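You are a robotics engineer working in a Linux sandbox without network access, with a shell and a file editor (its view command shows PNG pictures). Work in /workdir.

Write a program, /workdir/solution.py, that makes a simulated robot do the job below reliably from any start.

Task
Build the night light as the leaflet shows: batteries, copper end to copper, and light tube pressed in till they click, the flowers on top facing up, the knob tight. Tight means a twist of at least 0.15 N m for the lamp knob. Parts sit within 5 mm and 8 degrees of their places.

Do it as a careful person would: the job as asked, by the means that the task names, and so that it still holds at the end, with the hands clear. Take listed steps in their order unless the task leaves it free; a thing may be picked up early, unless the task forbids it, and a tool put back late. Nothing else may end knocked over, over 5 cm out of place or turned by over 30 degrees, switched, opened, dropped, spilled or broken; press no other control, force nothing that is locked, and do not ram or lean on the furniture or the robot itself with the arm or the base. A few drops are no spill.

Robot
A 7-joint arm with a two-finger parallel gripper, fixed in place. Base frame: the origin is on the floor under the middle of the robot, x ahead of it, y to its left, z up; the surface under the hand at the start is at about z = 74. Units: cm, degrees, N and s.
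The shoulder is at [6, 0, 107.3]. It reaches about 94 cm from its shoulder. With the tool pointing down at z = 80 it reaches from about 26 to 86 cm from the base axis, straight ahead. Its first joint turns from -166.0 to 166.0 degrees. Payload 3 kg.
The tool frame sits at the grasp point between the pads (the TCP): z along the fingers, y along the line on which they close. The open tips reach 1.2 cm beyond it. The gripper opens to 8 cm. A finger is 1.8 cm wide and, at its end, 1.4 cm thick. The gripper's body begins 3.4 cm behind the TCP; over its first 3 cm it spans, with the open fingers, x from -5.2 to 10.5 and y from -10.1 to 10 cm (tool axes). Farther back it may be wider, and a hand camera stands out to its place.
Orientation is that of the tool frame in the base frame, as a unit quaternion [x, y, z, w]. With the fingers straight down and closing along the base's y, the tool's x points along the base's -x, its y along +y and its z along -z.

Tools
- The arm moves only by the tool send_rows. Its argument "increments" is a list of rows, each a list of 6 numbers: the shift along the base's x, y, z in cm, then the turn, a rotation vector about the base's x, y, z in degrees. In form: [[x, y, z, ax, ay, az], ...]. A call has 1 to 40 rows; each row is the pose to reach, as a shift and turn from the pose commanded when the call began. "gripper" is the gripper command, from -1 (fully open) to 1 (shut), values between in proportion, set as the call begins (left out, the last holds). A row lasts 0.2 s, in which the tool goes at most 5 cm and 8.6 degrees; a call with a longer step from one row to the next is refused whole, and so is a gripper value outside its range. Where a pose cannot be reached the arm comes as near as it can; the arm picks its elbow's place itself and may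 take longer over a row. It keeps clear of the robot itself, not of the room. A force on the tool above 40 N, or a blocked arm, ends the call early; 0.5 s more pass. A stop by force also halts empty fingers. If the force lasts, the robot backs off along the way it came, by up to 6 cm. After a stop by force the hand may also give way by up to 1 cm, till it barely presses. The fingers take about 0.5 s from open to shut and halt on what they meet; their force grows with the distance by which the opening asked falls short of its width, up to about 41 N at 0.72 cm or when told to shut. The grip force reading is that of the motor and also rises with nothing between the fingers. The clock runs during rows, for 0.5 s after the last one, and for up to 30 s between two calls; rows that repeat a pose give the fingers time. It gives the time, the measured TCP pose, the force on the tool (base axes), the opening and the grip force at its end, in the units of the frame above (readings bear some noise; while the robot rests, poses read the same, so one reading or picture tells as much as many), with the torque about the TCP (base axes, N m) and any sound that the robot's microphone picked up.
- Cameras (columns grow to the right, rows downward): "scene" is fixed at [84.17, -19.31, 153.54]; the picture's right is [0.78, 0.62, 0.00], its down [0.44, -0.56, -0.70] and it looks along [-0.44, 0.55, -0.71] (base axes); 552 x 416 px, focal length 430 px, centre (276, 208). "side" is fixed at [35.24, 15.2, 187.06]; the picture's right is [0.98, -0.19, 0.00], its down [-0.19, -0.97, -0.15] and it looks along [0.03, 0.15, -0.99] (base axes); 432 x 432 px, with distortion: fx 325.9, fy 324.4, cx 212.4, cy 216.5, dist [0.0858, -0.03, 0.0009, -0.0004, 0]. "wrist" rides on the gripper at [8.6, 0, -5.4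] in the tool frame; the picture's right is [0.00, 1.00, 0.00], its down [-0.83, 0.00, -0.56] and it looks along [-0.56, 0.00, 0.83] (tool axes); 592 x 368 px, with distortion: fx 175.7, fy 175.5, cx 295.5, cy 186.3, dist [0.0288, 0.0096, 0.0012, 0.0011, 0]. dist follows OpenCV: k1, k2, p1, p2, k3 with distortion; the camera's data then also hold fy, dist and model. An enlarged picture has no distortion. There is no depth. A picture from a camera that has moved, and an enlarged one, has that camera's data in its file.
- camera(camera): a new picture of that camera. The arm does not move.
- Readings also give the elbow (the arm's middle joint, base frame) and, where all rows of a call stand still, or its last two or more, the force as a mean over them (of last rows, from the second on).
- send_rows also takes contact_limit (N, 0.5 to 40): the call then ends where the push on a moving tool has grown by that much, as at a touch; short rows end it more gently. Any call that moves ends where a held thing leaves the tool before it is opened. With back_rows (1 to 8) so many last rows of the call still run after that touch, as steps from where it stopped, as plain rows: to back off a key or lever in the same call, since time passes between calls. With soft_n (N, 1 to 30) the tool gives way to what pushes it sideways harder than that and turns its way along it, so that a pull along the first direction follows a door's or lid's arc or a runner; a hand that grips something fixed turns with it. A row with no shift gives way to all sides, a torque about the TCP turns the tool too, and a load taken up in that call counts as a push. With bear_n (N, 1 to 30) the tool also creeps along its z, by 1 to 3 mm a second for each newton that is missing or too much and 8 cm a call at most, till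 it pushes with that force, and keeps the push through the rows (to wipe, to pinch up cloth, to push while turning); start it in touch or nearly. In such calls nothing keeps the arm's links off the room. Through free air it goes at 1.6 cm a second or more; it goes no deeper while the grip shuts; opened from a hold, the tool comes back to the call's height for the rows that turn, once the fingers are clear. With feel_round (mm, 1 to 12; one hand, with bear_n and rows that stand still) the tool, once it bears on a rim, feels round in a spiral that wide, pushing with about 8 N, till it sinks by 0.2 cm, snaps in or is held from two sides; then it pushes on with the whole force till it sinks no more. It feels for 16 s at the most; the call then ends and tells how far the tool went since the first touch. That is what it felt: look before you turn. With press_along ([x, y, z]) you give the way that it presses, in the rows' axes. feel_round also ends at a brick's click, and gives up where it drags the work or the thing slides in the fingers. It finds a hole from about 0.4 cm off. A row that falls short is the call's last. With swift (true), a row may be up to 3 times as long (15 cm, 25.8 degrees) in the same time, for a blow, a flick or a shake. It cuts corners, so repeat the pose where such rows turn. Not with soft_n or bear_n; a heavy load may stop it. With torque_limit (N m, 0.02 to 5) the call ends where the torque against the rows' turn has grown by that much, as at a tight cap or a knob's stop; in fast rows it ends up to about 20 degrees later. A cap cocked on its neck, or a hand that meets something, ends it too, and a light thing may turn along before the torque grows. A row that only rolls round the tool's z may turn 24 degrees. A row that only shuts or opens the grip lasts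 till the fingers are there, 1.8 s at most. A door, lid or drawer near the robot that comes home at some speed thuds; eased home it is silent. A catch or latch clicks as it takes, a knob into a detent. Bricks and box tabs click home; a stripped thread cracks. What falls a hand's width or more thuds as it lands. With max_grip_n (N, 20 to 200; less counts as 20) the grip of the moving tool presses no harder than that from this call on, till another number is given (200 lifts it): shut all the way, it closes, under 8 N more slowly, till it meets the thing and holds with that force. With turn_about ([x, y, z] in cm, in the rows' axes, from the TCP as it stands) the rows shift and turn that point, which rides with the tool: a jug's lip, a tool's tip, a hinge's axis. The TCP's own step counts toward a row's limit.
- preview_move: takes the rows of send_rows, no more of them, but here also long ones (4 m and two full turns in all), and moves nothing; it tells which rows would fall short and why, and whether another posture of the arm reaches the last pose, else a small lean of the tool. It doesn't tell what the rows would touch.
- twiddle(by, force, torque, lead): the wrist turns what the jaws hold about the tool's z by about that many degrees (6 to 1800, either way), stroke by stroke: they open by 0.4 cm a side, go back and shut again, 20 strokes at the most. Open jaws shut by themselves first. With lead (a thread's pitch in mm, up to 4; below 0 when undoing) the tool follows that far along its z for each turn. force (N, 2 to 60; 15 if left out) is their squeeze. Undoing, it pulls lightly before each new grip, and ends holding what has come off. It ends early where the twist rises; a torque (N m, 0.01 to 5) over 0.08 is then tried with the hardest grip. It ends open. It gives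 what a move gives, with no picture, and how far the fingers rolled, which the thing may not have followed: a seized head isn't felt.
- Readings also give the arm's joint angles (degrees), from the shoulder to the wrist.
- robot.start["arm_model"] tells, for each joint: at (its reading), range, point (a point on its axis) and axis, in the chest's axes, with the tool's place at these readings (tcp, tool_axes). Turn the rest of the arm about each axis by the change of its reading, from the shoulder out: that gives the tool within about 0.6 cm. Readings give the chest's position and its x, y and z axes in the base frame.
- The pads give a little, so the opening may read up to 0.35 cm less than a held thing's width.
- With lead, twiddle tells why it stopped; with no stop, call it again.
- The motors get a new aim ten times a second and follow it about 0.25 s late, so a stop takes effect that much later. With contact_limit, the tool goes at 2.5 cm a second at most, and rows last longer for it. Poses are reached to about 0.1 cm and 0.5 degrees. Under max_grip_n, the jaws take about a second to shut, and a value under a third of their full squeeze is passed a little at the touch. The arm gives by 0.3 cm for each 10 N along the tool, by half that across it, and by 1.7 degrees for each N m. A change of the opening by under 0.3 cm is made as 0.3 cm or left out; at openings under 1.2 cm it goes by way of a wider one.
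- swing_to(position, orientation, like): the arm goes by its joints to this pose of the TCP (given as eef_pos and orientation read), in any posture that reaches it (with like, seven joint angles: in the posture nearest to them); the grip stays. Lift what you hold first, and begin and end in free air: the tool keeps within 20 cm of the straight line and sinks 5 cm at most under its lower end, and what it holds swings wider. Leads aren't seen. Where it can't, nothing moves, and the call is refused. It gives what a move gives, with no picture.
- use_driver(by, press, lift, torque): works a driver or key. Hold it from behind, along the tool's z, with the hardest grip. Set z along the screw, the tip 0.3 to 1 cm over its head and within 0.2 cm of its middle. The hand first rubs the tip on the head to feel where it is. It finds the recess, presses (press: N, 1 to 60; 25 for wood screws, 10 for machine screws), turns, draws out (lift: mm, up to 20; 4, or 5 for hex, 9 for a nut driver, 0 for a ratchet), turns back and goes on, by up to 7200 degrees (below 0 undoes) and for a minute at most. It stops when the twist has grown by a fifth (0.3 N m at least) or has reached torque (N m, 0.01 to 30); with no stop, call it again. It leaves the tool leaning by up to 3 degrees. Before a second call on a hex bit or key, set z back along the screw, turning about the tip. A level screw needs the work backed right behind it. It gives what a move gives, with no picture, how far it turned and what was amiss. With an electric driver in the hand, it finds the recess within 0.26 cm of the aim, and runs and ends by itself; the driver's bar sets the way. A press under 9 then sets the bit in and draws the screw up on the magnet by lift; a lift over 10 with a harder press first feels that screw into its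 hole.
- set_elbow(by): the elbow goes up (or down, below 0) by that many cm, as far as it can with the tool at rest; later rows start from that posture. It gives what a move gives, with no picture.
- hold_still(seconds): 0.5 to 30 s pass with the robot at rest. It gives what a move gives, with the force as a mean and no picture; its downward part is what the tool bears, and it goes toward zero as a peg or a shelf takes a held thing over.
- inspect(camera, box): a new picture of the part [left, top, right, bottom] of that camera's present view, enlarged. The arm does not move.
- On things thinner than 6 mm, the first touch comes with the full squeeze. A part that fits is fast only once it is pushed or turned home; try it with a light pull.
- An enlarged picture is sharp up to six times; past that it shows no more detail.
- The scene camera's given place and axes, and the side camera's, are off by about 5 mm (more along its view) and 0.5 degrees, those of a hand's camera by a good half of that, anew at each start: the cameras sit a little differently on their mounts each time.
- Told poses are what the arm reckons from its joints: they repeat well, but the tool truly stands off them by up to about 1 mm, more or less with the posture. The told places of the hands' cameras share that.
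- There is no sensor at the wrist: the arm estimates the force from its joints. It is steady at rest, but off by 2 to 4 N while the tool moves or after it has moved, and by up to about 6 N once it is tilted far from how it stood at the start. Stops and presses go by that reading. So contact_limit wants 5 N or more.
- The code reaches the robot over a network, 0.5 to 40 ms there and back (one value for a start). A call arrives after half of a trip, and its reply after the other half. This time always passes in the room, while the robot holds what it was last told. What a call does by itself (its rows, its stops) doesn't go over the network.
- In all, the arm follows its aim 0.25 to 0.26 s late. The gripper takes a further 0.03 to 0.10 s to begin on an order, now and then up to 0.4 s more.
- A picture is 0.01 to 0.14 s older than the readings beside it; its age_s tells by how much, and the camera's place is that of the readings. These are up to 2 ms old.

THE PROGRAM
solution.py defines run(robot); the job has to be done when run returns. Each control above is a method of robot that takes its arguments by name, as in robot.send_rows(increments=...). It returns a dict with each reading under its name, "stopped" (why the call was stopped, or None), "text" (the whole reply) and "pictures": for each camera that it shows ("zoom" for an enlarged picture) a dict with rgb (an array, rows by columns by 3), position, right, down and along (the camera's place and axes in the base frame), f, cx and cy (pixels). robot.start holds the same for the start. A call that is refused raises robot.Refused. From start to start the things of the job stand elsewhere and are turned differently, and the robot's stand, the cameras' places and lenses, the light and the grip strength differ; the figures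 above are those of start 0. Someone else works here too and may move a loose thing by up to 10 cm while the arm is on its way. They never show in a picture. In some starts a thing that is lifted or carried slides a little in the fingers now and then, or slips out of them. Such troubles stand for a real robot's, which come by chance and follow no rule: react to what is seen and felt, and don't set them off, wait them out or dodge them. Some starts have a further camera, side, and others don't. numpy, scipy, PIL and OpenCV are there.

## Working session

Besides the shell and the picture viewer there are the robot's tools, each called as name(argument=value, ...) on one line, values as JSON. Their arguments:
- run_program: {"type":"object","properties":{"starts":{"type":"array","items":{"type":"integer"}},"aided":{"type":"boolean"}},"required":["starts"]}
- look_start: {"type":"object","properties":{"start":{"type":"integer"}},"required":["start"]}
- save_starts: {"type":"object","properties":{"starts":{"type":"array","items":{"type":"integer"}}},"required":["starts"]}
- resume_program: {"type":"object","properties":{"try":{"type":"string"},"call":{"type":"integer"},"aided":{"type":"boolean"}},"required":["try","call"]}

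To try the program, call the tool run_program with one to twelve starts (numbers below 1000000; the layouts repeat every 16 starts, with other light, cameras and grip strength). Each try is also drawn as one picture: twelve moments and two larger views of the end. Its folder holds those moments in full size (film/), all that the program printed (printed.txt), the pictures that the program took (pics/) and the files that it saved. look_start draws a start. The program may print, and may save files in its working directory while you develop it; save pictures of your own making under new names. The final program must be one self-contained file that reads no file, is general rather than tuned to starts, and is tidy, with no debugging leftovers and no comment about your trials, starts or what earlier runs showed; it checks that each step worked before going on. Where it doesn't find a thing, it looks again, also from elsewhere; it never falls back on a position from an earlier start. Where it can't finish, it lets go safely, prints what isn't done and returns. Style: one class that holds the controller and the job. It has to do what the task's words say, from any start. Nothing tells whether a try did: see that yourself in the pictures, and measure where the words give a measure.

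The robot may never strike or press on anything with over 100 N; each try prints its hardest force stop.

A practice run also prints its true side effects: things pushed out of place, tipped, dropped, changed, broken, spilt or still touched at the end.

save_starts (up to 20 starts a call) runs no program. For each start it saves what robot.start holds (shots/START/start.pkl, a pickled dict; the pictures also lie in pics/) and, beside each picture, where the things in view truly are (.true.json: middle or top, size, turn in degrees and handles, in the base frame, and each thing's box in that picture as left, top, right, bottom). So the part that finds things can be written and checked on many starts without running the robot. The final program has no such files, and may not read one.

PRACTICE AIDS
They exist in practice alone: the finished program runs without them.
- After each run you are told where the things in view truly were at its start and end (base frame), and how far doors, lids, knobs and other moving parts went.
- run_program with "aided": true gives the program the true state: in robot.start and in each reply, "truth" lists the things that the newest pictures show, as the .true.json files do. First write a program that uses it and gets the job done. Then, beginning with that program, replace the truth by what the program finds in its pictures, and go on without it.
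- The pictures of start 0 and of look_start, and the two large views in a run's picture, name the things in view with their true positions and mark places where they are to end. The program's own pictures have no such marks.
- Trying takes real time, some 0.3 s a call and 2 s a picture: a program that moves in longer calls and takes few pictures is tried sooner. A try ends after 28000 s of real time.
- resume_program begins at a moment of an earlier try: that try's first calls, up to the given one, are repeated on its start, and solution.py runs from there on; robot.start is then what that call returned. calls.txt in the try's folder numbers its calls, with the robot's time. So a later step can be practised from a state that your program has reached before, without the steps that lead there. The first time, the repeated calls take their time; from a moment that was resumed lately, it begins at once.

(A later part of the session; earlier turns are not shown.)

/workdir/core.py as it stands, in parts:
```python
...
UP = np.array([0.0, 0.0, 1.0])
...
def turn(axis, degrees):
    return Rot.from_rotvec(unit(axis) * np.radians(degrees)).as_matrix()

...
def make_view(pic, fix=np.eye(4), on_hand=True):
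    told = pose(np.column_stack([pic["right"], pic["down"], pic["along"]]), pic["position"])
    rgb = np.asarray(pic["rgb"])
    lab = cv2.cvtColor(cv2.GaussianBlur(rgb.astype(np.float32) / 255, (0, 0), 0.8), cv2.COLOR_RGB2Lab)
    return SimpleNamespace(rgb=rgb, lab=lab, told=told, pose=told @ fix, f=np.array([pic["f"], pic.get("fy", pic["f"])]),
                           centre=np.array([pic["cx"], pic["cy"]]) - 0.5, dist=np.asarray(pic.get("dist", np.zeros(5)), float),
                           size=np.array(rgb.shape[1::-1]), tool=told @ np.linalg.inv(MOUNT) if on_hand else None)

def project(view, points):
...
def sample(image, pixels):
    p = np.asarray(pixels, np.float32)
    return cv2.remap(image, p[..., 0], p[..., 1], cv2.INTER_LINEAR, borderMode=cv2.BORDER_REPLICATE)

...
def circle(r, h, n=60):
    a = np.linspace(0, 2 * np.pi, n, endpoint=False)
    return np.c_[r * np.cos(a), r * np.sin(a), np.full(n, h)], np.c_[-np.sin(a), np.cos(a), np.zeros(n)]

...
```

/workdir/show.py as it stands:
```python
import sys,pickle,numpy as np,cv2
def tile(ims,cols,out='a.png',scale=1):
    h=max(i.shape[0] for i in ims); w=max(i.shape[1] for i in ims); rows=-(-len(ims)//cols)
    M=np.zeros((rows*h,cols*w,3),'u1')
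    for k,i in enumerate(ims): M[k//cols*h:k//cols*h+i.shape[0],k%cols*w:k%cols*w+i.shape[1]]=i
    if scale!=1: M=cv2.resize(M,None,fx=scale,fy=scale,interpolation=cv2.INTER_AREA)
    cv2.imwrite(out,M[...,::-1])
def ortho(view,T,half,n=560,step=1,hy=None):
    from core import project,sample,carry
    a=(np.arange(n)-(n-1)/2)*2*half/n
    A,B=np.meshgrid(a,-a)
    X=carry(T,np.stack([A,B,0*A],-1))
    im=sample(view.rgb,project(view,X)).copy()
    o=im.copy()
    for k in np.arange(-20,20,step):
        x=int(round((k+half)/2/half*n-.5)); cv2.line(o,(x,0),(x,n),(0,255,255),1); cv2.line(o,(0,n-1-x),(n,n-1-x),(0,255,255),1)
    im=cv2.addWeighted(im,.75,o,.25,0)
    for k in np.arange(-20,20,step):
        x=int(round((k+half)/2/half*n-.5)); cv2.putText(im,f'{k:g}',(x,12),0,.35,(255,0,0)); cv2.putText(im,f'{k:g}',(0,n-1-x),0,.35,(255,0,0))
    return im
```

run_program(starts=[17,18,20,22,24,25,26,27,28,29,30,31], aided=true)

```text
start 17: the program ran to its end; ended at 10 s after 13 calls; force stops 0; side effects: none; picture: runs/008_start17/film.png
truly, at the start (base frame, cm): lamp foot middle [54.9, 55.3, 76.7], turned -71.0 degrees; battery cover middle [8.1, 77.9, 76.7], turned 46.0 degrees; red ring middle [62.4, 35.0, 75.4], turned 120.0 degrees; mirror disc middle [69.0, 12.8, 81.2], turned -41.0 degrees; orange ring middle [69.2, 53.1, 74.9], turned -43.0 degrees; mirror disc middle [72.6, 17.0, 81.2], turned -41.0 degrees; yellow ring middle [65.4, 23.3, 75.7], turned 92.0 degrees; mirror disc middle [76.3, 21.3, 81.2], turned -41.0 degrees; green ring middle [70.7, 30.8, 75.7], turned 116.0 degrees; mirror disc middle [79.9, 25.5, 81.2], turned -41.0 degrees; blue ring middle [66.8, 38.5, 75.7], turned 75.0 degrees; violet flower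 disc middle [83.5, 29.8, 81.2], turned -41.0 degrees; fibre washer middle [17.6, 71.7, 75.9], turned -41.0 degrees; lamp battery middle [34.4, 72.6, 75.5], turned -56.0 degrees; lamp battery middle [25.0, 74.5, 75.5], turned -20.0 degrees; light tube middle [26.5, 65.9, 81.3], turned -41.0 degrees
truly, at the end (base frame, cm): lamp foot middle [54.9, 55.3, 76.7], turned -71.0 degrees; battery cover middle [8.1, 77.9, 76.7], turned 46.0 degrees; red ring middle [62.4, 35.0, 75.4], turned 120.0 degrees; mirror disc middle [69.0, 12.8, 81.2], turned -41.0 degrees; orange ring middle [69.2, 53.1, 74.9], turned -43.0 degrees; mirror disc middle [72.6, 17.0, 81.2], turned -41.0 degrees; yellow ring middle [65.4, 23.3, 75.7], turned 92.0 degrees; mirror disc middle [76.3, 21.3, 81.2], turned -41.0 degrees; green ring middle [70.7, 30.8, 75.7], turned 116.0 degrees; mirror disc middle [79.9, 25.5, 81.2], turned -41.0 degrees; blue ring middle [66.8, 38.5, 75.7], turned 75.0 degrees; violet flower disc middle [83.5, 29.8, 81.2], turned -41.0 degrees; fibre washer middle [17.6, 71.7, 75.9], turned -41.0 degrees; lamp battery middle [34.4, 72.6, 75.5], turned -56.0 degrees; lamp battery middle [25.0, 74.5, 75.5], turned -20.0 degrees; light tube middle [26.5, 65.9, 81.3], turned -41.0 degrees

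start 18: the program ran to its end; ended at 11 s after 13 calls; force stops 0; side effects: none; picture: runs/008_start18/film.png
truly, at the start (base frame, cm): lamp foot middle [43.3, 59.1, 76.7], turned 43.0 degrees; battery cover middle [19.0, 82.6, 76.7], turned 156.0 degrees; red ring middle [61.7, 37.1, 75.7], turned 8.0 degrees; mirror disc middle [62.2, 13.2, 81.2], turned -45.0 degrees; orange ring middle [65.9, 45.0, 75.4], turned -83.0 degrees; mirror disc middle [66.1, 17.2, 81.2], turned -45.0 degrees; yellow ring middle [45.9, 23.0, 75.4], turned 153.0 degrees; mirror disc middle [70.0, 21.1, 81.2], turned -45.0 degrees; green ring middle [53.2, 19.0, 75.7], turned -95.0 degrees; mirror disc middle [74.0, 25.1, 81.2], turned -45.0 degrees; blue ring middle [64.3, 30.8, 75.7], turned 50.0 degrees; violet flower disc middle [77.9, 29.1, 81.2], turned -45.0 degrees; fibre washer middle [17.0, 66.6, 75.9], turned -47.0 degrees; lamp battery middle [26.1, 73.7, 75.5], turned 161.0 degrees; lamp battery middle [31.2, 68.9, 75.5], turned 121.0 degrees; light tube middle [25.3, 60.0, 81.3], turned -47.0 degrees
truly, at the end (base frame, cm): lamp foot middle [43.3, 59.1, 76.7], turned 43.0 degrees; battery cover middle [19.0, 82.6, 76.7], turned 156.0 degrees; red ring middle [61.7, 37.1, 75.7], turned 8.0 degrees; mirror disc middle [62.2, 13.2, 81.2], turned -45.0 degrees; orange ring middle [65.9, 45.0, 75.4], turned -83.0 degrees; mirror disc middle [66.1, 17.2, 81.2], turned -45.0 degrees; yellow ring middle [45.9, 23.0, 75.4], turned 153.0 degrees; mirror disc middle [70.0, 21.1, 81.2], turned -45.0 degrees; green ring middle [53.2, 19.0, 75.7], turned -95.0 degrees; mirror disc middle [74.0, 25.1, 81.2], turned -45.0 degrees; blue ring middle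 [64.3, 30.8, 75.7], turned 50.0 degrees; violet flower disc middle [77.9, 29.1, 81.2], turned -45.0 degrees; fibre washer middle [17.0, 66.6, 75.9], turned -47.0 degrees; lamp battery middle [26.1, 73.7, 75.5], turned 161.0 degrees; lamp battery middle [31.2, 68.9, 75.5], turned 121.0 degrees; light tube middle [25.3, 60.0, 81.3], turned -47.0 degrees

start 20: the program ran to its end; ended at 9 s after 13 calls; force stops 0; side effects: none; picture: runs/008_start20/film.png
truly, at the start (base frame, cm): lamp foot middle [60.6, 40.6, 76.7], turned -108.0 degrees; battery cover middle [31.5, 68.5, 76.7], turned -55.0 degrees; red ring middle [67.2, 18.7, 75.7], turned 133.0 degrees; mirror disc middle [67.7, 5.8, 81.2], turned -45.0 degrees; orange ring middle [78.5, 35.7, 75.4], turned -115.0 degrees; mirror disc middle [71.6, 9.8, 81.2], turned -45.0 degrees; yellow ring middle [63.1, 15.2, 75.7], turned -20.0 degrees; mirror disc middle [75.6, 13.7, 81.2], turned -45.0 degrees; green ring middle [69.5, 23.3, 75.7], turned -125.0 degrees; mirror disc middle [79.6, 17.7, 81.2], turned -45.0 degrees; blue ring middle [57.5, 8.9, 75.4], turned -32.0 degrees; violet flower disc middle [83.5, 21.6, 81.2], turned -45.0 degrees; fibre washer middle [25.2, 59.3, 75.9], turned -39.0 degrees; lamp battery middle [19.9, 70.0, 75.5], turned 158.0 degrees; lamp battery middle [21.5, 48.7, 75.5], turned 147.0 degrees; light tube middle [34.3, 53.9, 81.3], turned -39.0 degrees
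truly, at the end (base frame, cm): lamp foot middle [60.6, 40.6, 76.7], turned -108.0 degrees; battery cover middle [31.5, 68.5, 76.7], turned -55.0 degrees; red ring middle [67.2, 18.7, 75.7], turned 133.0 degrees; mirror disc middle [67.7, 5.8, 81.2], turned -45.0 degrees; orange ring middle [78.5, 35.7, 75.4], turned -115.0 degrees; mirror disc middle [71.6, 9.8, 81.2], turned -45.0 degrees; yellow ring middle [63.1, 15.2, 75.7], turned -20.0 degrees; mirror disc middle [75.6, 13.7, 81.2], turned -45.0 degrees; green ring middle [69.5, 23.3, 75.7], turned -125.0 degrees; mirror disc middle [79.6, 17.7, 81.2], turned -45.0 degrees; blue ring middle [57.5, 8.9, 75.4], turned -32.0 degrees; violet flower disc middle [83.5, 21.6, 81.2], turned -45.0 degrees; fibre washer middle [25.2, 59.3, 75.9], turned -39.0 degrees; lamp battery middle [19.9, 70.0, 75.5], turned 158.0 degrees; lamp battery middle [21.5, 48.7, 75.5], turned 147.0 degrees; light tube middle [34.3, 53.9, 81.3], turned -39.0 degrees

start 22: the program ran to its end; ended at 9 s after 13 calls; force stops 0; side effects: none; picture: runs/008_start22/film.png
truly, at the start (base frame, cm): lamp foot middle [48.6, 49.3, 76.7], turned 124.0 degrees; battery cover middle [17.0, 74.6, 76.7], turned -100.0 degrees; red ring middle [47.7, 26.6, 75.7], turned 125.0 degrees; mirror disc middle [58.4, 10.5, 81.2], turned -41.0 degrees; orange ring middle [67.2, 37.4, 75.7], turned 70.0 degrees; mirror disc middle [62.1, 14.7, 81.2], turned -41.0 degrees; yellow ring middle [53.1, 10.8, 75.7], turned -27.0 degrees; mirror disc middle [65.8, 19.0, 81.2], turned -41.0 degrees; green ring middle [60.5, 28.3, 75.7], turned -114.0 degrees; mirror disc middle [69.4, 23.2, 81.2], turned -41.0 degrees; blue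 ring middle [55.8, 22.0, 75.7], turned -173.0 degrees; violet flower disc middle [73.1, 27.4, 81.2], turned -41.0 degrees; fibre washer middle [13.6, 62.4, 75.9], turned -43.0 degrees; lamp battery middle [7.0, 62.3, 75.5], turned -132.0 degrees; lamp battery middle [17.9, 54.8, 75.5], turned -125.0 degrees; light tube middle [22.4, 56.4, 81.3], turned -43.0 degrees
truly, at the end (base frame, cm): lamp foot middle [48.6, 49.3, 76.7], turned 124.0 degrees; battery cover middle [17.0, 74.6, 76.7], turned -100.0 degrees; red ring middle [47.7, 26.6, 75.7], turned 125.0 degrees; mirror disc middle [58.4, 10.5, 81.2], turned -41.0 degrees; orange ring middle [67.2, 37.4, 75.7], turned 70.0 degrees; mirror disc middle [62.1, 14.7, 81.2], turned -41.0 degrees; yellow ring middle [53.1, 10.8, 75.7], turned -27.0 degrees; mirror disc middle [65.8, 19.0, 81.2], turned -41.0 degrees; green ring middle [60.5, 28.3, 75.7], turned -114.0 degrees; mirror disc middle [69.4, 23.2, 81.2], turned -41.0 degrees; blue ring middle [55.8, 22.0, 75.7], turned -173.0 degrees; violet flower disc middle [73.1, 27.4, 81.2], turned -41.0 degrees; fibre washer middle [13.6, 62.4, 75.9], turned -43.0 degrees; lamp battery middle [7.0, 62.3, 75.5], turned -132.0 degrees; light tube middle [22.4, 56.4, 81.3], turned -43.0 degrees; lamp knob middle [26.3, 61.4, 75.8], turned 29.0 degrees

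start 24: the program ran to its end; ended at 9 s after 13 calls; force stops 0; side effects: none; picture: runs/008_start24/film.png
truly, at the start (base frame, cm): lamp foot middle [39.6, 50.5, 76.7], turned -83.0 degrees; battery cover middle [16.6, 84.6, 76.7], turned -169.0 degrees; red ring middle [41.2, 18.8, 75.7], turned -59.0 degrees; mirror disc middle [53.3, 9.9, 81.2], turned -50.0 degrees; orange ring middle [77.8, 44.8, 74.9], turned 64.0 degrees; mirror disc middle [57.6, 13.5, 81.2], turned -50.0 degrees; yellow ring middle [44.8, 14.7, 75.7], turned -140.0 degrees; mirror disc middle [61.8, 17.1, 81.2], turned -50.0 degrees; green ring middle [53.0, 22.8, 75.7], turned 151.0 degrees; mirror disc middle [66.1, 20.8, 81.2], turned -50.0 degrees; blue ring middle [45.8, 21.2, 75.7], turned -17.0 degrees; violet flower disc middle [70.4, 24.4, 81.2], turned -50.0 degrees; fibre washer middle [14.5, 66.6, 75.9], turned -47.0 degrees; lamp battery middle [27.2, 64.3, 75.5], turned 153.0 degrees; lamp battery middle [9.2, 74.1, 75.5], turned 19.0 degrees; light tube middle [22.8, 60.0, 81.3], turned -47.0 degrees
truly, at the end (base frame, cm): lamp foot middle [39.6, 50.5, 76.7], turned -83.0 degrees; battery cover middle [16.6, 84.6, 76.7], turned -169.0 degrees; red ring middle [41.2, 18.8, 75.7], turned -59.0 degrees; mirror disc middle [53.3, 9.9, 81.2], turned -50.0 degrees; orange ring middle [77.8, 44.8, 74.9], turned 64.0 degrees; mirror disc middle [57.6, 13.5, 81.2], turned -50.0 degrees; yellow ring middle [44.8, 14.7, 75.7], turned -140.0 degrees; mirror disc middle [61.8, 17.1, 81.2], turned -50.0 degrees; green ring middle [53.0, 22.8, 75.7], turned 151.0 degrees; mirror disc middle [66.1, 20.8, 81.2], turned -50.0 degrees; blue ring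 middle [45.8, 21.2, 75.7], turned -17.0 degrees; violet flower disc middle [70.4, 24.4, 81.2], turned -50.0 degrees; fibre washer middle [14.5, 66.6, 75.9], turned -47.0 degrees; lamp battery middle [27.2, 64.3, 75.5], turned 153.0 degrees; lamp battery middle [9.2, 74.1, 75.5], turned 19.0 degrees; light tube middle [22.8, 60.0, 81.3], turned -47.0 degrees

start 25: the program ran to its end; ended at 10 s after 13 calls; force stops 0; side effects: none; picture: runs/008_start25/film.png
truly, at the start (base frame, cm): lamp foot middle [47.1, 66.0, 76.7], turned -144.0 degrees; battery cover middle [25.7, 80.2, 76.7], turned 57.0 degrees; red ring middle [46.3, 33.4, 75.4], turned 9.0 degrees; mirror disc middle [61.9, 21.0, 81.2], turned -46.0 degrees; orange ring middle [66.8, 50.4, 75.7], turned 55.0 degrees; mirror disc middle [66.0, 24.9, 81.2], turned -46.0 degrees; yellow ring middle [53.7, 19.9, 74.9], turned -86.0 degrees; mirror disc middle [70.0, 28.8, 81.2], turned -46.0 degrees; green ring middle [85.6, 35.6, 75.7], turned -11.0 degrees; mirror disc middle [74.1, 32.6, 81.2], turned -46.0 degrees; blue ring middle [66.0, 38.1, 75.7], turned 35.0 degrees; violet flower disc middle [78.1, 36.5, 81.2], turned -46.0 degrees; fibre washer middle [12.3, 77.1, 75.9], turned -51.0 degrees; lamp battery middle [0.5, 77.0, 75.5], turned 174.0 degrees; lamp battery middle [9.9, 82.9, 75.5], turned 115.0 degrees; light tube middle [20.2, 69.9, 81.3], turned -51.0 degrees
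truly, at the end (base frame, cm): lamp foot middle [47.1, 66.0, 76.7], turned -144.0 degrees; battery cover middle [25.7, 80.2, 76.7], turned 57.0 degrees; red ring middle [46.3, 33.4, 75.4], turned 9.0 degrees; mirror disc middle [61.9, 21.0, 81.2], turned -46.0 degrees; orange ring middle [66.8, 50.4, 75.7], turned 55.0 degrees; mirror disc middle [66.0, 24.9, 81.2], turned -46.0 degrees; yellow ring middle [53.7, 19.9, 74.9], turned -86.0 degrees; mirror disc middle [70.0, 28.8, 81.2], turned -46.0 degrees; green ring middle [85.6, 35.6, 75.7], turned -11.0 degrees; mirror disc middle [74.1, 32.6, 81.2], turned -46.0 degrees; blue ring middle [66.0, 38.1, 75.7], turned 35.0 degrees; violet flower disc middle [78.1, 36.5, 81.2], turned -46.0 degrees; fibre washer middle [12.3, 77.1, 75.9], turned -51.0 degrees; lamp battery middle [0.5, 77.0, 75.5], turned 174.0 degrees; lamp battery middle [9.9, 82.9, 75.5], turned 115.0 degrees; light tube middle [20.2, 69.9, 81.3], turned -51.0 degrees

start 26: the program ran to its end; ended at 10 s after 13 calls; force stops 0; side effects: none; picture: runs/008_start26/film.png
truly, at the start (base frame, cm): lamp foot middle [41.4, 46.6, 76.7], turned -160.0 degrees; battery cover middle [11.3, 82.3, 76.7], turned -147.0 degrees; red ring middle [80.9, 21.7, 75.7], turned 134.0 degrees; mirror disc middle [58.6, 7.0, 81.2], turned -45.0 degrees; orange ring middle [61.9, 45.6, 74.9], turned 37.0 degrees; mirror disc middle [62.6, 10.9, 81.2], turned -45.0 degrees; yellow ring middle [52.6, 15.2, 75.7], turned 80.0 degrees; mirror disc middle [66.6, 14.9, 81.2], turned -45.0 degrees; green ring middle [59.7, 1.3, 75.7], turned -13.0 degrees; mirror disc middle [70.5, 18.8, 81.2], turned -45.0 degrees; blue ring middle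 [47.0, 20.5, 75.7], turned 147.0 degrees; violet flower disc middle [74.5, 22.8, 81.2], turned -45.0 degrees; fibre washer middle [12.9, 67.5, 75.9], turned -50.0 degrees; lamp battery middle [4.9, 65.0, 75.5], turned -134.0 degrees; lamp battery middle [27.4, 60.3, 75.3], turned 34.0 degrees; light tube middle [20.8, 60.4, 81.3], turned -50.0 degrees
truly, at the end (base frame, cm): lamp foot middle [41.4, 46.6, 76.7], turned -160.0 degrees; battery cover middle [11.3, 82.3, 76.7], turned -147.0 degrees; red ring middle [80.9, 21.7, 75.7], turned 134.0 degrees; mirror disc middle [58.6, 7.0, 81.2], turned -45.0 degrees; orange ring middle [61.9, 45.6, 74.9], turned 37.0 degrees; mirror disc middle [62.6, 10.9, 81.2], turned -45.0 degrees; yellow ring middle [52.6, 15.2, 75.7], turned 80.0 degrees; mirror disc middle [66.6, 14.9, 81.2], turned -45.0 degrees; green ring middle [59.7, 1.3, 75.7], turned -13.0 degrees; mirror disc middle [70.5, 18.8, 81.2], turned -45.0 degrees; blue ring middle [47.0, 20.5, 75.7], turned 147.0 degrees; violet flower disc middle [74.5, 22.8, 81.2], turned -45.0 degrees; fibre washer middle [12.9, 67.5, 75.9], turned -50.0 degrees; lamp battery middle [4.9, 65.0, 75.5], turned -134.0 degrees; lamp battery middle [27.4, 60.3, 75.3], turned 34.0 degrees; light tube middle [20.8, 60.4, 81.3], turned -50.0 degrees

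start 27: the program ran to its end; ended at 9 s after 13 calls; force stops 0; side effects: none; picture: runs/008_start27/film.png
truly, at the start (base frame, cm): lamp foot middle [48.8, 42.1, 76.7], turned 141.0 degrees; battery cover middle [10.8, 79.9, 76.7], turned 35.0 degrees; red ring middle [54.8, 24.4, 75.7], turned -152.0 degrees; mirror disc middle [56.7, 10.7, 81.2], turned -45.0 degrees; orange ring middle [82.4, 44.0, 74.9], turned 4.0 degrees; mirror disc middle [60.6, 14.7, 81.2], turned -45.0 degrees; yellow ring middle [43.8, 22.3, 75.7], turned 179.0 degrees; mirror disc middle [64.6, 18.7, 81.2], turned -45.0 degrees; green ring middle [57.2, 29.3, 75.7], turned 163.0 degrees; mirror disc middle [68.5, 22.7, 81.2], turned -45.0 degrees; blue ring middle [49.7, 18.1, 75.7], turned 48.0 degrees; violet flower disc middle [72.5, 26.7, 81.2], turned -45.0 degrees; fibre washer middle [13.7, 64.7, 75.9], turned -38.0 degrees; lamp battery middle [15.8, 50.1, 75.5], turned -116.0 degrees; lamp battery middle [30.2, 63.3, 75.5], turned 106.0 degrees; light tube middle [22.9, 59.4, 81.3], turned -38.0 degrees
truly, at the end (base frame, cm): lamp foot middle [48.8, 42.1, 76.7], turned 141.0 degrees; battery cover middle [10.8, 79.9, 76.7], turned 35.0 degrees; red ring middle [54.8, 24.4, 75.7], turned -152.0 degrees; mirror disc middle [56.7, 10.7, 81.2], turned -45.0 degrees; orange ring middle [82.4, 44.0, 74.9], turned 4.0 degrees; mirror disc middle [60.6, 14.7, 81.2], turned -45.0 degrees; yellow ring middle [43.8, 22.3, 75.7], turned 179.0 degrees; mirror disc middle [64.6, 18.7, 81.2], turned -45.0 degrees; green ring middle [57.2, 29.3, 75.7], turned 163.0 degrees; mirror disc middle [68.5, 22.7, 81.2], turned -45.0 degrees; blue ring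 middle [49.7, 18.1, 75.7], turned 48.0 degrees; violet flower disc middle [72.5, 26.7, 81.2], turned -45.0 degrees; fibre washer middle [13.7, 64.7, 75.9], turned -38.0 degrees; lamp battery middle [15.8, 50.1, 75.5], turned -116.0 degrees; lamp battery middle [30.2, 63.3, 75.5], turned 106.0 degrees; light tube middle [22.9, 59.4, 81.3], turned -38.0 degrees

start 28: the program ran to its end; ended at 9 s after 13 calls; force stops 0; side effects: none; picture: runs/008_start28/film.png
truly, at the start (base frame, cm): lamp foot middle [43.7, 59.1, 76.7], turned 97.0 degrees; battery cover middle [26.3, 79.0, 76.7], turned 137.0 degrees; red ring middle [65.4, 11.7, 75.7], turned -128.0 degrees; mirror disc middle [66.0, 15.9, 81.2], turned -52.0 degrees; orange ring middle [65.0, 49.3, 74.9], turned 45.0 degrees; mirror disc middle [70.4, 19.3, 81.2], turned -52.0 degrees; yellow ring middle [53.7, 25.2, 75.7], turned 157.0 degrees; mirror disc middle [74.8, 22.8, 81.2], turned -52.0 degrees; green ring middle [65.8, 29.4, 75.7], turned 14.0 degrees; mirror disc middle [79.2, 26.3, 81.2], turned -52.0 degrees; blue ring middle [57.2, 32.4, 75.7], turned 82.0 degrees; violet flower disc middle [83.6, 29.8, 81.2], turned -52.0 degrees; fibre washer middle [17.0, 73.1, 75.9], turned -44.0 degrees; lamp battery middle [13.5, 62.3, 75.5], turned 0.0 degrees; lamp battery middle [4.2, 75.2, 75.5], turned -109.0 degrees; light tube middle [25.6, 66.9, 81.3], turned -44.0 degrees
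truly, at the end (base frame, cm): lamp foot middle [43.7, 59.1, 76.7], turned 97.0 degrees; battery cover middle [26.3, 79.0, 76.7], turned 137.0 degrees; red ring middle [65.4, 11.7, 75.7], turned -128.0 degrees; mirror disc middle [66.0, 15.9, 81.2], turned -52.0 degrees; orange ring middle [65.0, 49.3, 74.9], turned 45.0 degrees; mirror disc middle [70.4, 19.3, 81.2], turned -52.0 degrees; yellow ring middle [53.7, 25.2, 75.7], turned 157.0 degrees; mirror disc middle [74.8, 22.8, 81.2], turned -52.0 degrees; green ring middle [65.8, 29.4, 75.7], turned 14.0 degrees; mirror disc middle [79.2, 26.3, 81.2], turned -52.0 degrees; blue ring middle [57.2, 32.4, 75.7], turned 82.0 degrees; violet flower disc middle [83.6, 29.8, 81.2], turned -52.0 degrees; fibre washer middle [17.0, 73.1, 75.9], turned -44.0 degrees; lamp battery middle [13.5, 62.3, 75.5], turned 0.0 degrees; lamp battery middle [4.2, 75.2, 75.5], turned -109.0 degrees; light tube middle [25.6, 66.9, 81.3], turned -44.0 degrees

start 29: the program ran to its end; ended at 9 s after 13 calls; force stops 0; side effects: none; picture: runs/008_start29/film.png
truly, at the start (base frame, cm): lamp foot middle [55.9, 51.5, 76.7], turned -147.0 degrees; battery cover middle [20.6, 81.1, 76.7], turned 63.0 degrees; red ring middle [64.4, 5.6, 75.4], turned 81.0 degrees; mirror disc middle [65.6, 11.6, 81.2], turned -47.0 degrees; orange ring middle [71.7, 41.5, 75.7], turned 136.0 degrees; mirror disc middle [69.7, 15.4, 81.2], turned -47.0 degrees; yellow ring middle [62.7, 29.6, 75.7], turned -50.0 degrees; mirror disc middle [73.8, 19.2, 81.2], turned -47.0 degrees; green ring middle [57.9, 19.3, 75.7], turned -149.0 degrees; mirror disc middle [77.9, 23.1, 81.2], turned -47.0 degrees; blue ring middle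 [59.4, 12.6, 75.7], turned -160.0 degrees; violet flower disc middle [82.0, 26.9, 81.2], turned -47.0 degrees; fibre washer middle [20.5, 66.6, 75.9], turned -52.0 degrees; lamp battery middle [24.9, 63.3, 75.5], turned 44.0 degrees; lamp battery middle [11.4, 70.0, 75.5], turned 60.0 degrees; light tube middle [28.2, 59.3, 81.3], turned -52.0 degrees
truly, at the end (base frame, cm): lamp foot middle [55.9, 51.5, 76.7], turned -147.0 degrees; battery cover middle [20.6, 81.1, 76.7], turned 63.0 degrees; red ring middle [64.4, 5.6, 75.4], turned 81.0 degrees; mirror disc middle [65.6, 11.6, 81.2], turned -47.0 degrees; orange ring middle [71.7, 41.5, 75.7], turned 136.0 degrees; mirror disc middle [69.7, 15.4, 81.2], turned -47.0 degrees; yellow ring middle [62.7, 29.6, 75.7], turned -50.0 degrees; mirror disc middle [73.8, 19.2, 81.2], turned -47.0 degrees; green ring middle [57.9, 19.3, 75.7], turned -149.0 degrees; mirror disc middle [77.9, 23.1, 81.2], turned -47.0 degrees; blue ring middle [59.4, 12.6, 75.7], turned -160.0 degrees; violet flower disc middle [82.0, 26.9, 81.2], turned -47.0 degrees; fibre washer middle [20.5, 66.6, 75.9], turned -52.0 degrees; lamp battery middle [24.9, 63.3, 75.5], turned 44.0 degrees; lamp battery middle [11.4, 70.0, 75.5], turned 60.0 degrees; light tube middle [28.2, 59.3, 81.3], turned -52.0 degrees

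start 30: the program ran to its end; ended at 11 s after 13 calls; force stops 0; side effects: none; picture: runs/008_start30/film.png
truly, at the start (base frame, cm): lamp foot middle [66.2, -9.6, 76.7], turned 46.0 degrees; battery cover middle [60.4, 37.3, 76.6], turned -101.0 degrees; red ring middle [41.9, -30.0, 75.4], turned -21.0 degrees; mirror disc middle [46.5, -41.0, 81.2], turned -91.0 degrees; orange ring middle [78.6, -26.5, 74.9], turned 138.0 degrees; mirror disc middle [52.1, -41.1, 81.2], turned -91.0 degrees; yellow ring middle [47.6, -53.0, 74.9], turned -123.0 degrees; mirror disc middle [57.7, -41.2, 81.2], turned -91.0 degrees; green ring middle [51.5, -29.1, 75.7], turned -148.0 degrees; mirror disc middle [63.3, -41.4, 81.2], turned -91.0 degrees; blue ring middle [56.0, -24.3, 75.7], turned 96.0 degrees; violet flower disc middle [68.9, -41.5, 81.2], turned -91.0 degrees; fibre washer middle [52.4, 24.3, 75.9], turned -89.0 degrees; lamp battery middle [42.7, 30.6, 75.5], turned 79.0 degrees; lamp battery middle [63.1, 15.3, 75.5], turned 133.0 degrees; light tube middle [54.1, 13.8, 81.3], turned -89.0 degrees
truly, at the end (base frame, cm): lamp foot middle [66.2, -9.6, 76.7], turned 46.0 degrees; battery cover middle [60.4, 37.3, 76.6], turned -101.0 degrees; red ring middle [41.9, -30.0, 75.4], turned -21.0 degrees; mirror disc middle [46.5, -41.0, 81.2], turned -91.0 degrees; orange ring middle [78.6, -26.5, 74.9], turned 138.0 degrees; mirror disc middle [52.1, -41.1, 81.2], turned -91.0 degrees; yellow ring middle [47.6, -53.0, 74.9], turned -123.0 degrees; mirror disc middle [57.7, -41.2, 81.2], turned -91.0 degrees; green ring middle [51.5, -29.1, 75.7], turned -148.0 degrees; mirror disc middle [63.3, -41.4, 81.2], turned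 -91.0 degrees; blue ring middle [56.0, -24.3, 75.7], turned 96.0 degrees; violet flower disc middle [68.9, -41.5, 81.2], turned -91.0 degrees; fibre washer middle [52.4, 24.3, 75.9], turned -89.0 degrees; lamp battery middle [42.7, 30.6, 75.5], turned 79.0 degrees; lamp battery middle [63.1, 15.3, 75.5], turned 133.0 degrees; light tube middle [54.1, 13.8, 81.3], turned -89.0 degrees

start 31: the program ran to its end; ended at 10 s after 13 calls; force stops 0; side effects: none; picture: runs/008_start31/film.png
truly, at the start (base frame, cm): lamp foot middle [51.1, 52.4, 76.7], turned -55.0 degrees; battery cover middle [14.9, 76.8, 76.7], turned -15.0 degrees; red ring middle [58.3, 18.5, 75.7], turned -148.0 degrees; mirror disc middle [67.1, 6.5, 81.2], turned -45.0 degrees; orange ring middle [74.8, 38.5, 75.7], turned 147.0 degrees; mirror disc middle [71.1, 10.4, 81.2], turned -45.0 degrees; yellow ring middle [61.6, 15.1, 75.7], turned -127.0 degrees; mirror disc middle [75.1, 14.4, 81.2], turned -45.0 degrees; green ring middle [67.4, 22.7, 75.7], turned 32.0 degrees; mirror disc middle [79.1, 18.3, 81.2], turned -45.0 degrees; blue ring middle [65.4, 18.2, 75.7], turned -35.0 degrees; violet flower disc middle [83.1, 22.2, 81.2], turned -45.0 degrees; fibre washer middle [17.8, 63.9, 75.9], turned -48.0 degrees; lamp battery middle [19.0, 54.0, 75.5], turned 89.0 degrees; lamp battery middle [32.4, 65.9, 75.5], turned 41.0 degrees; light tube middle [26.0, 57.1, 81.3], turned -48.0 degrees
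truly, at the end (base frame, cm): lamp foot middle [51.1, 52.4, 76.7], turned -55.0 degrees; battery cover middle [14.9, 76.8, 76.7], turned -15.0 degrees; red ring middle [58.3, 18.5, 75.7], turned -148.0 degrees; mirror disc middle [67.1, 6.5, 81.2], turned -45.0 degrees; orange ring middle [74.8, 38.5, 75.7], turned 147.0 degrees; mirror disc middle [71.1, 10.4, 81.2], turned -45.0 degrees; yellow ring middle [61.6, 15.1, 75.7], turned -127.0 degrees; mirror disc middle [75.1, 14.4, 81.2], turned -45.0 degrees; green ring middle [67.4, 22.7, 75.7], turned 32.0 degrees; mirror disc middle [79.1, 18.3, 81.2], turned -45.0 degrees; blue ring middle [65.4, 18.2, 75.7], turned -35.0 degrees; violet flower disc middle [83.1, 22.2, 81.2], turned -45.0 degrees; fibre washer middle [17.8, 63.9, 75.9], turned -48.0 degrees; lamp battery middle [19.0, 54.0, 75.5], turned 89.0 degrees; lamp battery middle [32.4, 65.9, 75.5], turned 41.0 degrees; light tube middle [26.0, 57.1, 81.3], turned -48.0 degrees
```

```bash
cd /workdir
python3 - <<'E'
from show import *
ims=[]
for s in (18,24,25,30):
    S=pickle.load(open(f'runs/008_start{s}/shots.pkl','rb'))
    ims+=[S[k]['rgb'] for k in (1,2,6,8)]
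tile(ims,4,scale=.8)
E
```

```text
(no output)
```

View /workdir/a.png

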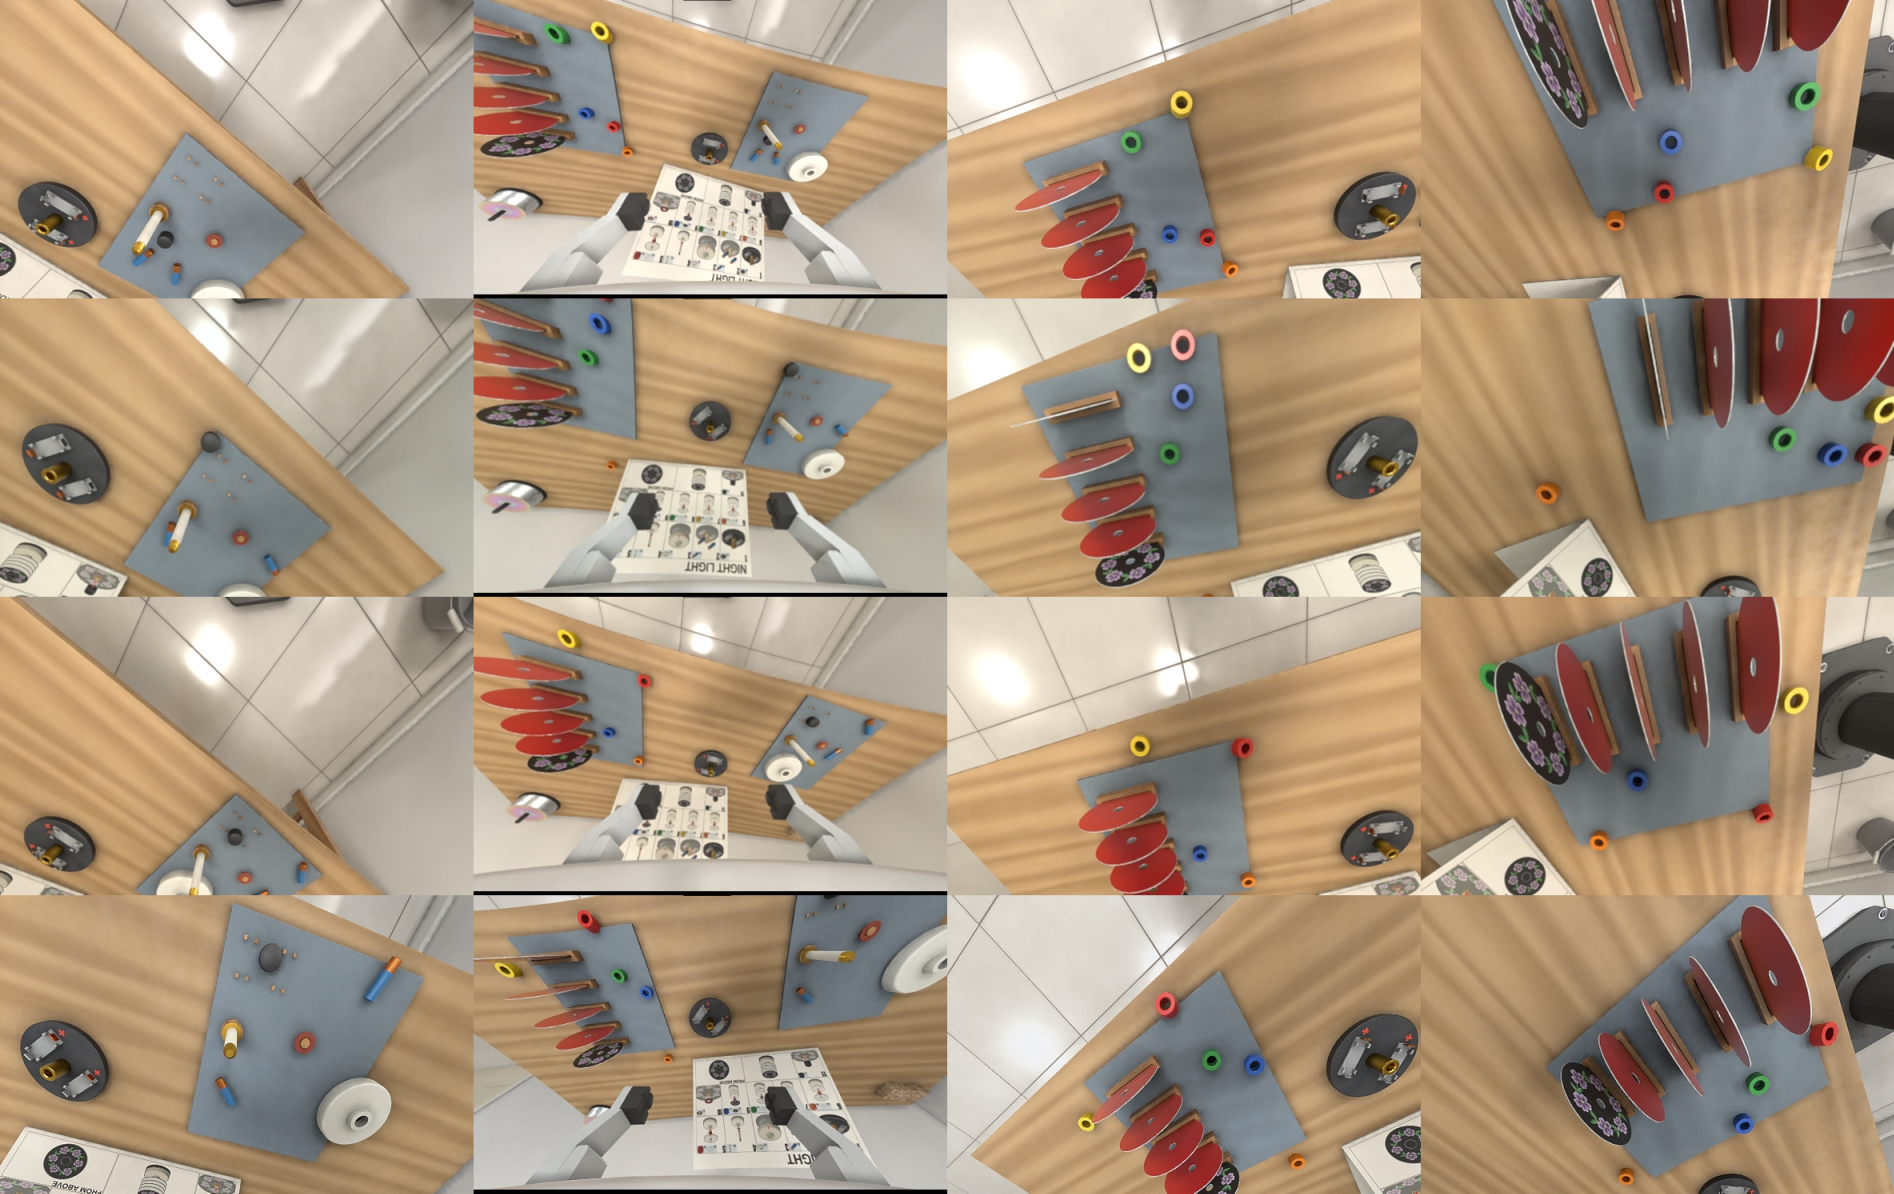

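```bash
cd /workdir; cat > data.py <<'E'
import pickle,json,glob,numpy as np
def truth(s):
    T={}
    for f in glob.glob(f'/workdir/shots/{s%16}/pics/*.true.json'):
        for t in json.load(open(f))['things']: T[(t['name'],tuple(t['centre']))]=t
    return list(T.values())
OV=(17,18,20,22,24,25,26,27,28,29,30,31)
def overview(s): return pickle.load(open(f'/workdir/runs/008_start{s}/shots.pkl','rb'))
E
cat > col.py <<'E'
from core import *
from data import *
import matplotlib
E
python3 - <<'E'
from core import *
from data import *
np.set_printoptions(precision=2,suppress=True,linewidth=200)
C={}
def add(n,v,P):
    uv=project(v,P); ok=np.all((uv>5)&(uv<v.size-5),1)
    if v.dist.any() and v.tool is not None: ok&=uv[:,1]<235
    if ok.all():
        c=np.median(sample(v.rgb,uv[None])[0],0)/255
        C.setdefault(n,[]).append(cv2.cvtColor(c[None,None].astype('f4'),cv2.COLOR_RGB2HSV)[0,0])
def do(v,T):
    for t in T:
        c=np.array(t['centre']); n=t['name']
        if 'ring' in n and t['tilt']==0: add(n,v,c+circle(1.1,.9,12)[0])
        if 'washer' in n: add(n,v,c+circle(1.2,.1,12)[0])
        if 'cover' in n: add(n,v,c+circle(4.2,.6,12)[0])
        if 'foot' in n:
            add(n,v,c+circle(5.4,-1.1,12)[0]); add('wood',v,c+circle(9.5,-2.7,12)[0]); add('socket',v,c+circle(.85,2.8,12)[0])
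        if 'tube' in n:
            add('mat',v,c+circle(4,-6.5,12)[0]); add('tube',v,c+np.outer([-1,0,1],UP)); add('tip',v,c+np.outer([5,5.3,5.6],UP))
        if n=='lamp battery':
            a=turn(UP,t['yaw'])[:,1]; add('bat+',v,c+np.outer([1.4,1.7,2],a)+.3*UP); add('bat-',v,c+np.outer([-1.5,-1,0],a)+.3*UP)
        if n=='mirror disc':
            a=turn(UP,t['yaw'])[:,0]; add('disc',v,c+np.outer([-2,0,2],a)+4.5*UP)
for s in OV:
    S=overview(s)
    for P in S:
        if P['tag']!='fingers': do(make_view(P),truth(s))
    w=S[2]['rgb']; print(s,np.median(w[352:360,250:340].reshape(-1,3),0),np.median(w[300:310,170:180].reshape(-1,3),0),end=' | ')
print()
for n,c in C.items():
    c=np.array(c); c[:,0]=np.where(c[:,0]>300,c[:,0]-360,c[:,0])
    print(f'{n:14s}',len(c),*[np.percentile(c[:,k],[1,5,25,50,75,95,99]).round(0 if k==0 else 2) for k in range(3)])
E
```

```text
17 [159.5 154.5 146. ] [123.5 122.  115. ] | 18 [204. 194. 182.] [208. 205. 199.] | 20 [170. 166. 158.] [141. 143. 139.] | 22 [191. 178. 164.] [166.  160.5 151. ] | 24 [186. 181. 170.] [190.  193.  189.5] | 25 [217. 211. 202.] [181. 178. 172.] | 26 [201. 198. 196.] [162. 162. 161.] | 27 [171. 166. 155.] [164. 166. 160.] | 28 [193. 191. 186.] [148.5 150.  145.5] | 29 [181. 170. 166.] [136. 130. 127.] | 30 [179. 172. 163.] [145. 144. 138.] | 31 [233. 232. 222.] [190.  194.  187.5] | 
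lamp foot      71 [-60. -37.  13.  30.  40. 210. 274.] [0.01 0.01 0.03 0.08 0.13 0.21 0.28] [0.21 0.22 0.26 0.29 0.3  0.32 0.33]
wood           57 [29. 30. 32. 32. 33. 35. 35.] [0.37 0.39 0.41 0.42 0.45 0.46 0.47] [0.53 0.55 0.64 0.7  0.75 0.79 0.8 ]
socket         71 [27. 29. 36. 39. 41. 44. 49.] [0.33 0.41 0.55 0.62 0.68 0.73 0.79] [0.23 0.31 0.38 0.46 0.53 0.59 0.62]
battery cover  24 [31. 32. 41. 44. 49. 60. 63.] [0.05 0.06 0.08 0.11 0.14 0.17 0.17] [0.72 0.72 0.8  0.84 0.92 0.99 1.  ]
orange ring    62 [25. 25. 27. 28. 29. 34. 39.] [0.52 0.6  0.69 0.73 0.77 0.82 0.86] [0.51 0.54 0.68 0.77 0.84 0.93 0.98]
blue ring      66 [200. 204. 218. 220. 222. 225. 248.] [0.15 0.27 0.46 0.53 0.59 0.63 0.65] [0.34 0.35 0.45 0.55 0.66 0.78 0.86]
fibre washer   43 [ 2.  5.  9. 10. 12. 14. 16.] [0.32 0.34 0.44 0.49 0.53 0.56 0.58] [0.38 0.38 0.45 0.5  0.57 0.62 0.65]
bat+           89 [ 1. 17. 24. 25. 26. 29. 65.] [0.11 0.32 0.53 0.63 0.72 0.76 0.8 ] [0.31 0.35 0.49 0.58 0.74 0.95 0.97]
bat-           89 [ 38. 205. 206. 207. 209. 210. 212.] [0.16 0.42 0.49 0.53 0.58 0.6  0.62] [0.34 0.41 0.52 0.58 0.67 0.78 0.86]
mat            49 [ 27.  35. 170. 195. 206. 222. 237.] [0.01 0.02 0.04 0.06 0.09 0.11 0.12] [0.37 0.4  0.46 0.5  0.54 0.57 0.59]
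tube           47 [29. 31. 37. 40. 45. 53. 57.] [0.08 0.09 0.1  0.13 0.16 0.21 0.22] [0.6  0.64 0.73 0.81 0.87 0.95 0.98]
tip            46 [37. 38. 41. 42. 43. 44. 47.] [0.55 0.58 0.66 0.73 0.76 0.82 0.84] [0.45 0.52 0.61 0.68 0.77 0.85 0.91]
disc           173 [-1.  1.  2.  5.  8. 30. 41.] [0.06 0.19 0.5  0.65 0.73 0.77 0.79] [0.29 0.38 0.5  0.59 0.67 0.76 0.85]
yellow ring    57 [ 2. 41. 45. 48. 52. 60. 69.] [0.26 0.31 0.54 0.62 0.68 0.73 0.77] [0.36 0.4  0.52 0.71 0.92 1.   1.  ]
green ring     66 [ 72. 115. 122. 125. 127. 132. 140.] [0.2  0.24 0.36 0.42 0.47 0.51 0.53] [0.18 0.31 0.43 0.48 0.58 0.67 0.7 ]
red ring       42 [ 2.  2.  3.  4.  5. 12. 29.] [0.2  0.21 0.57 0.62 0.69 0.72 0.74] [0.18 0.33 0.58 0.67 0.75 0.85 1.  ]
```

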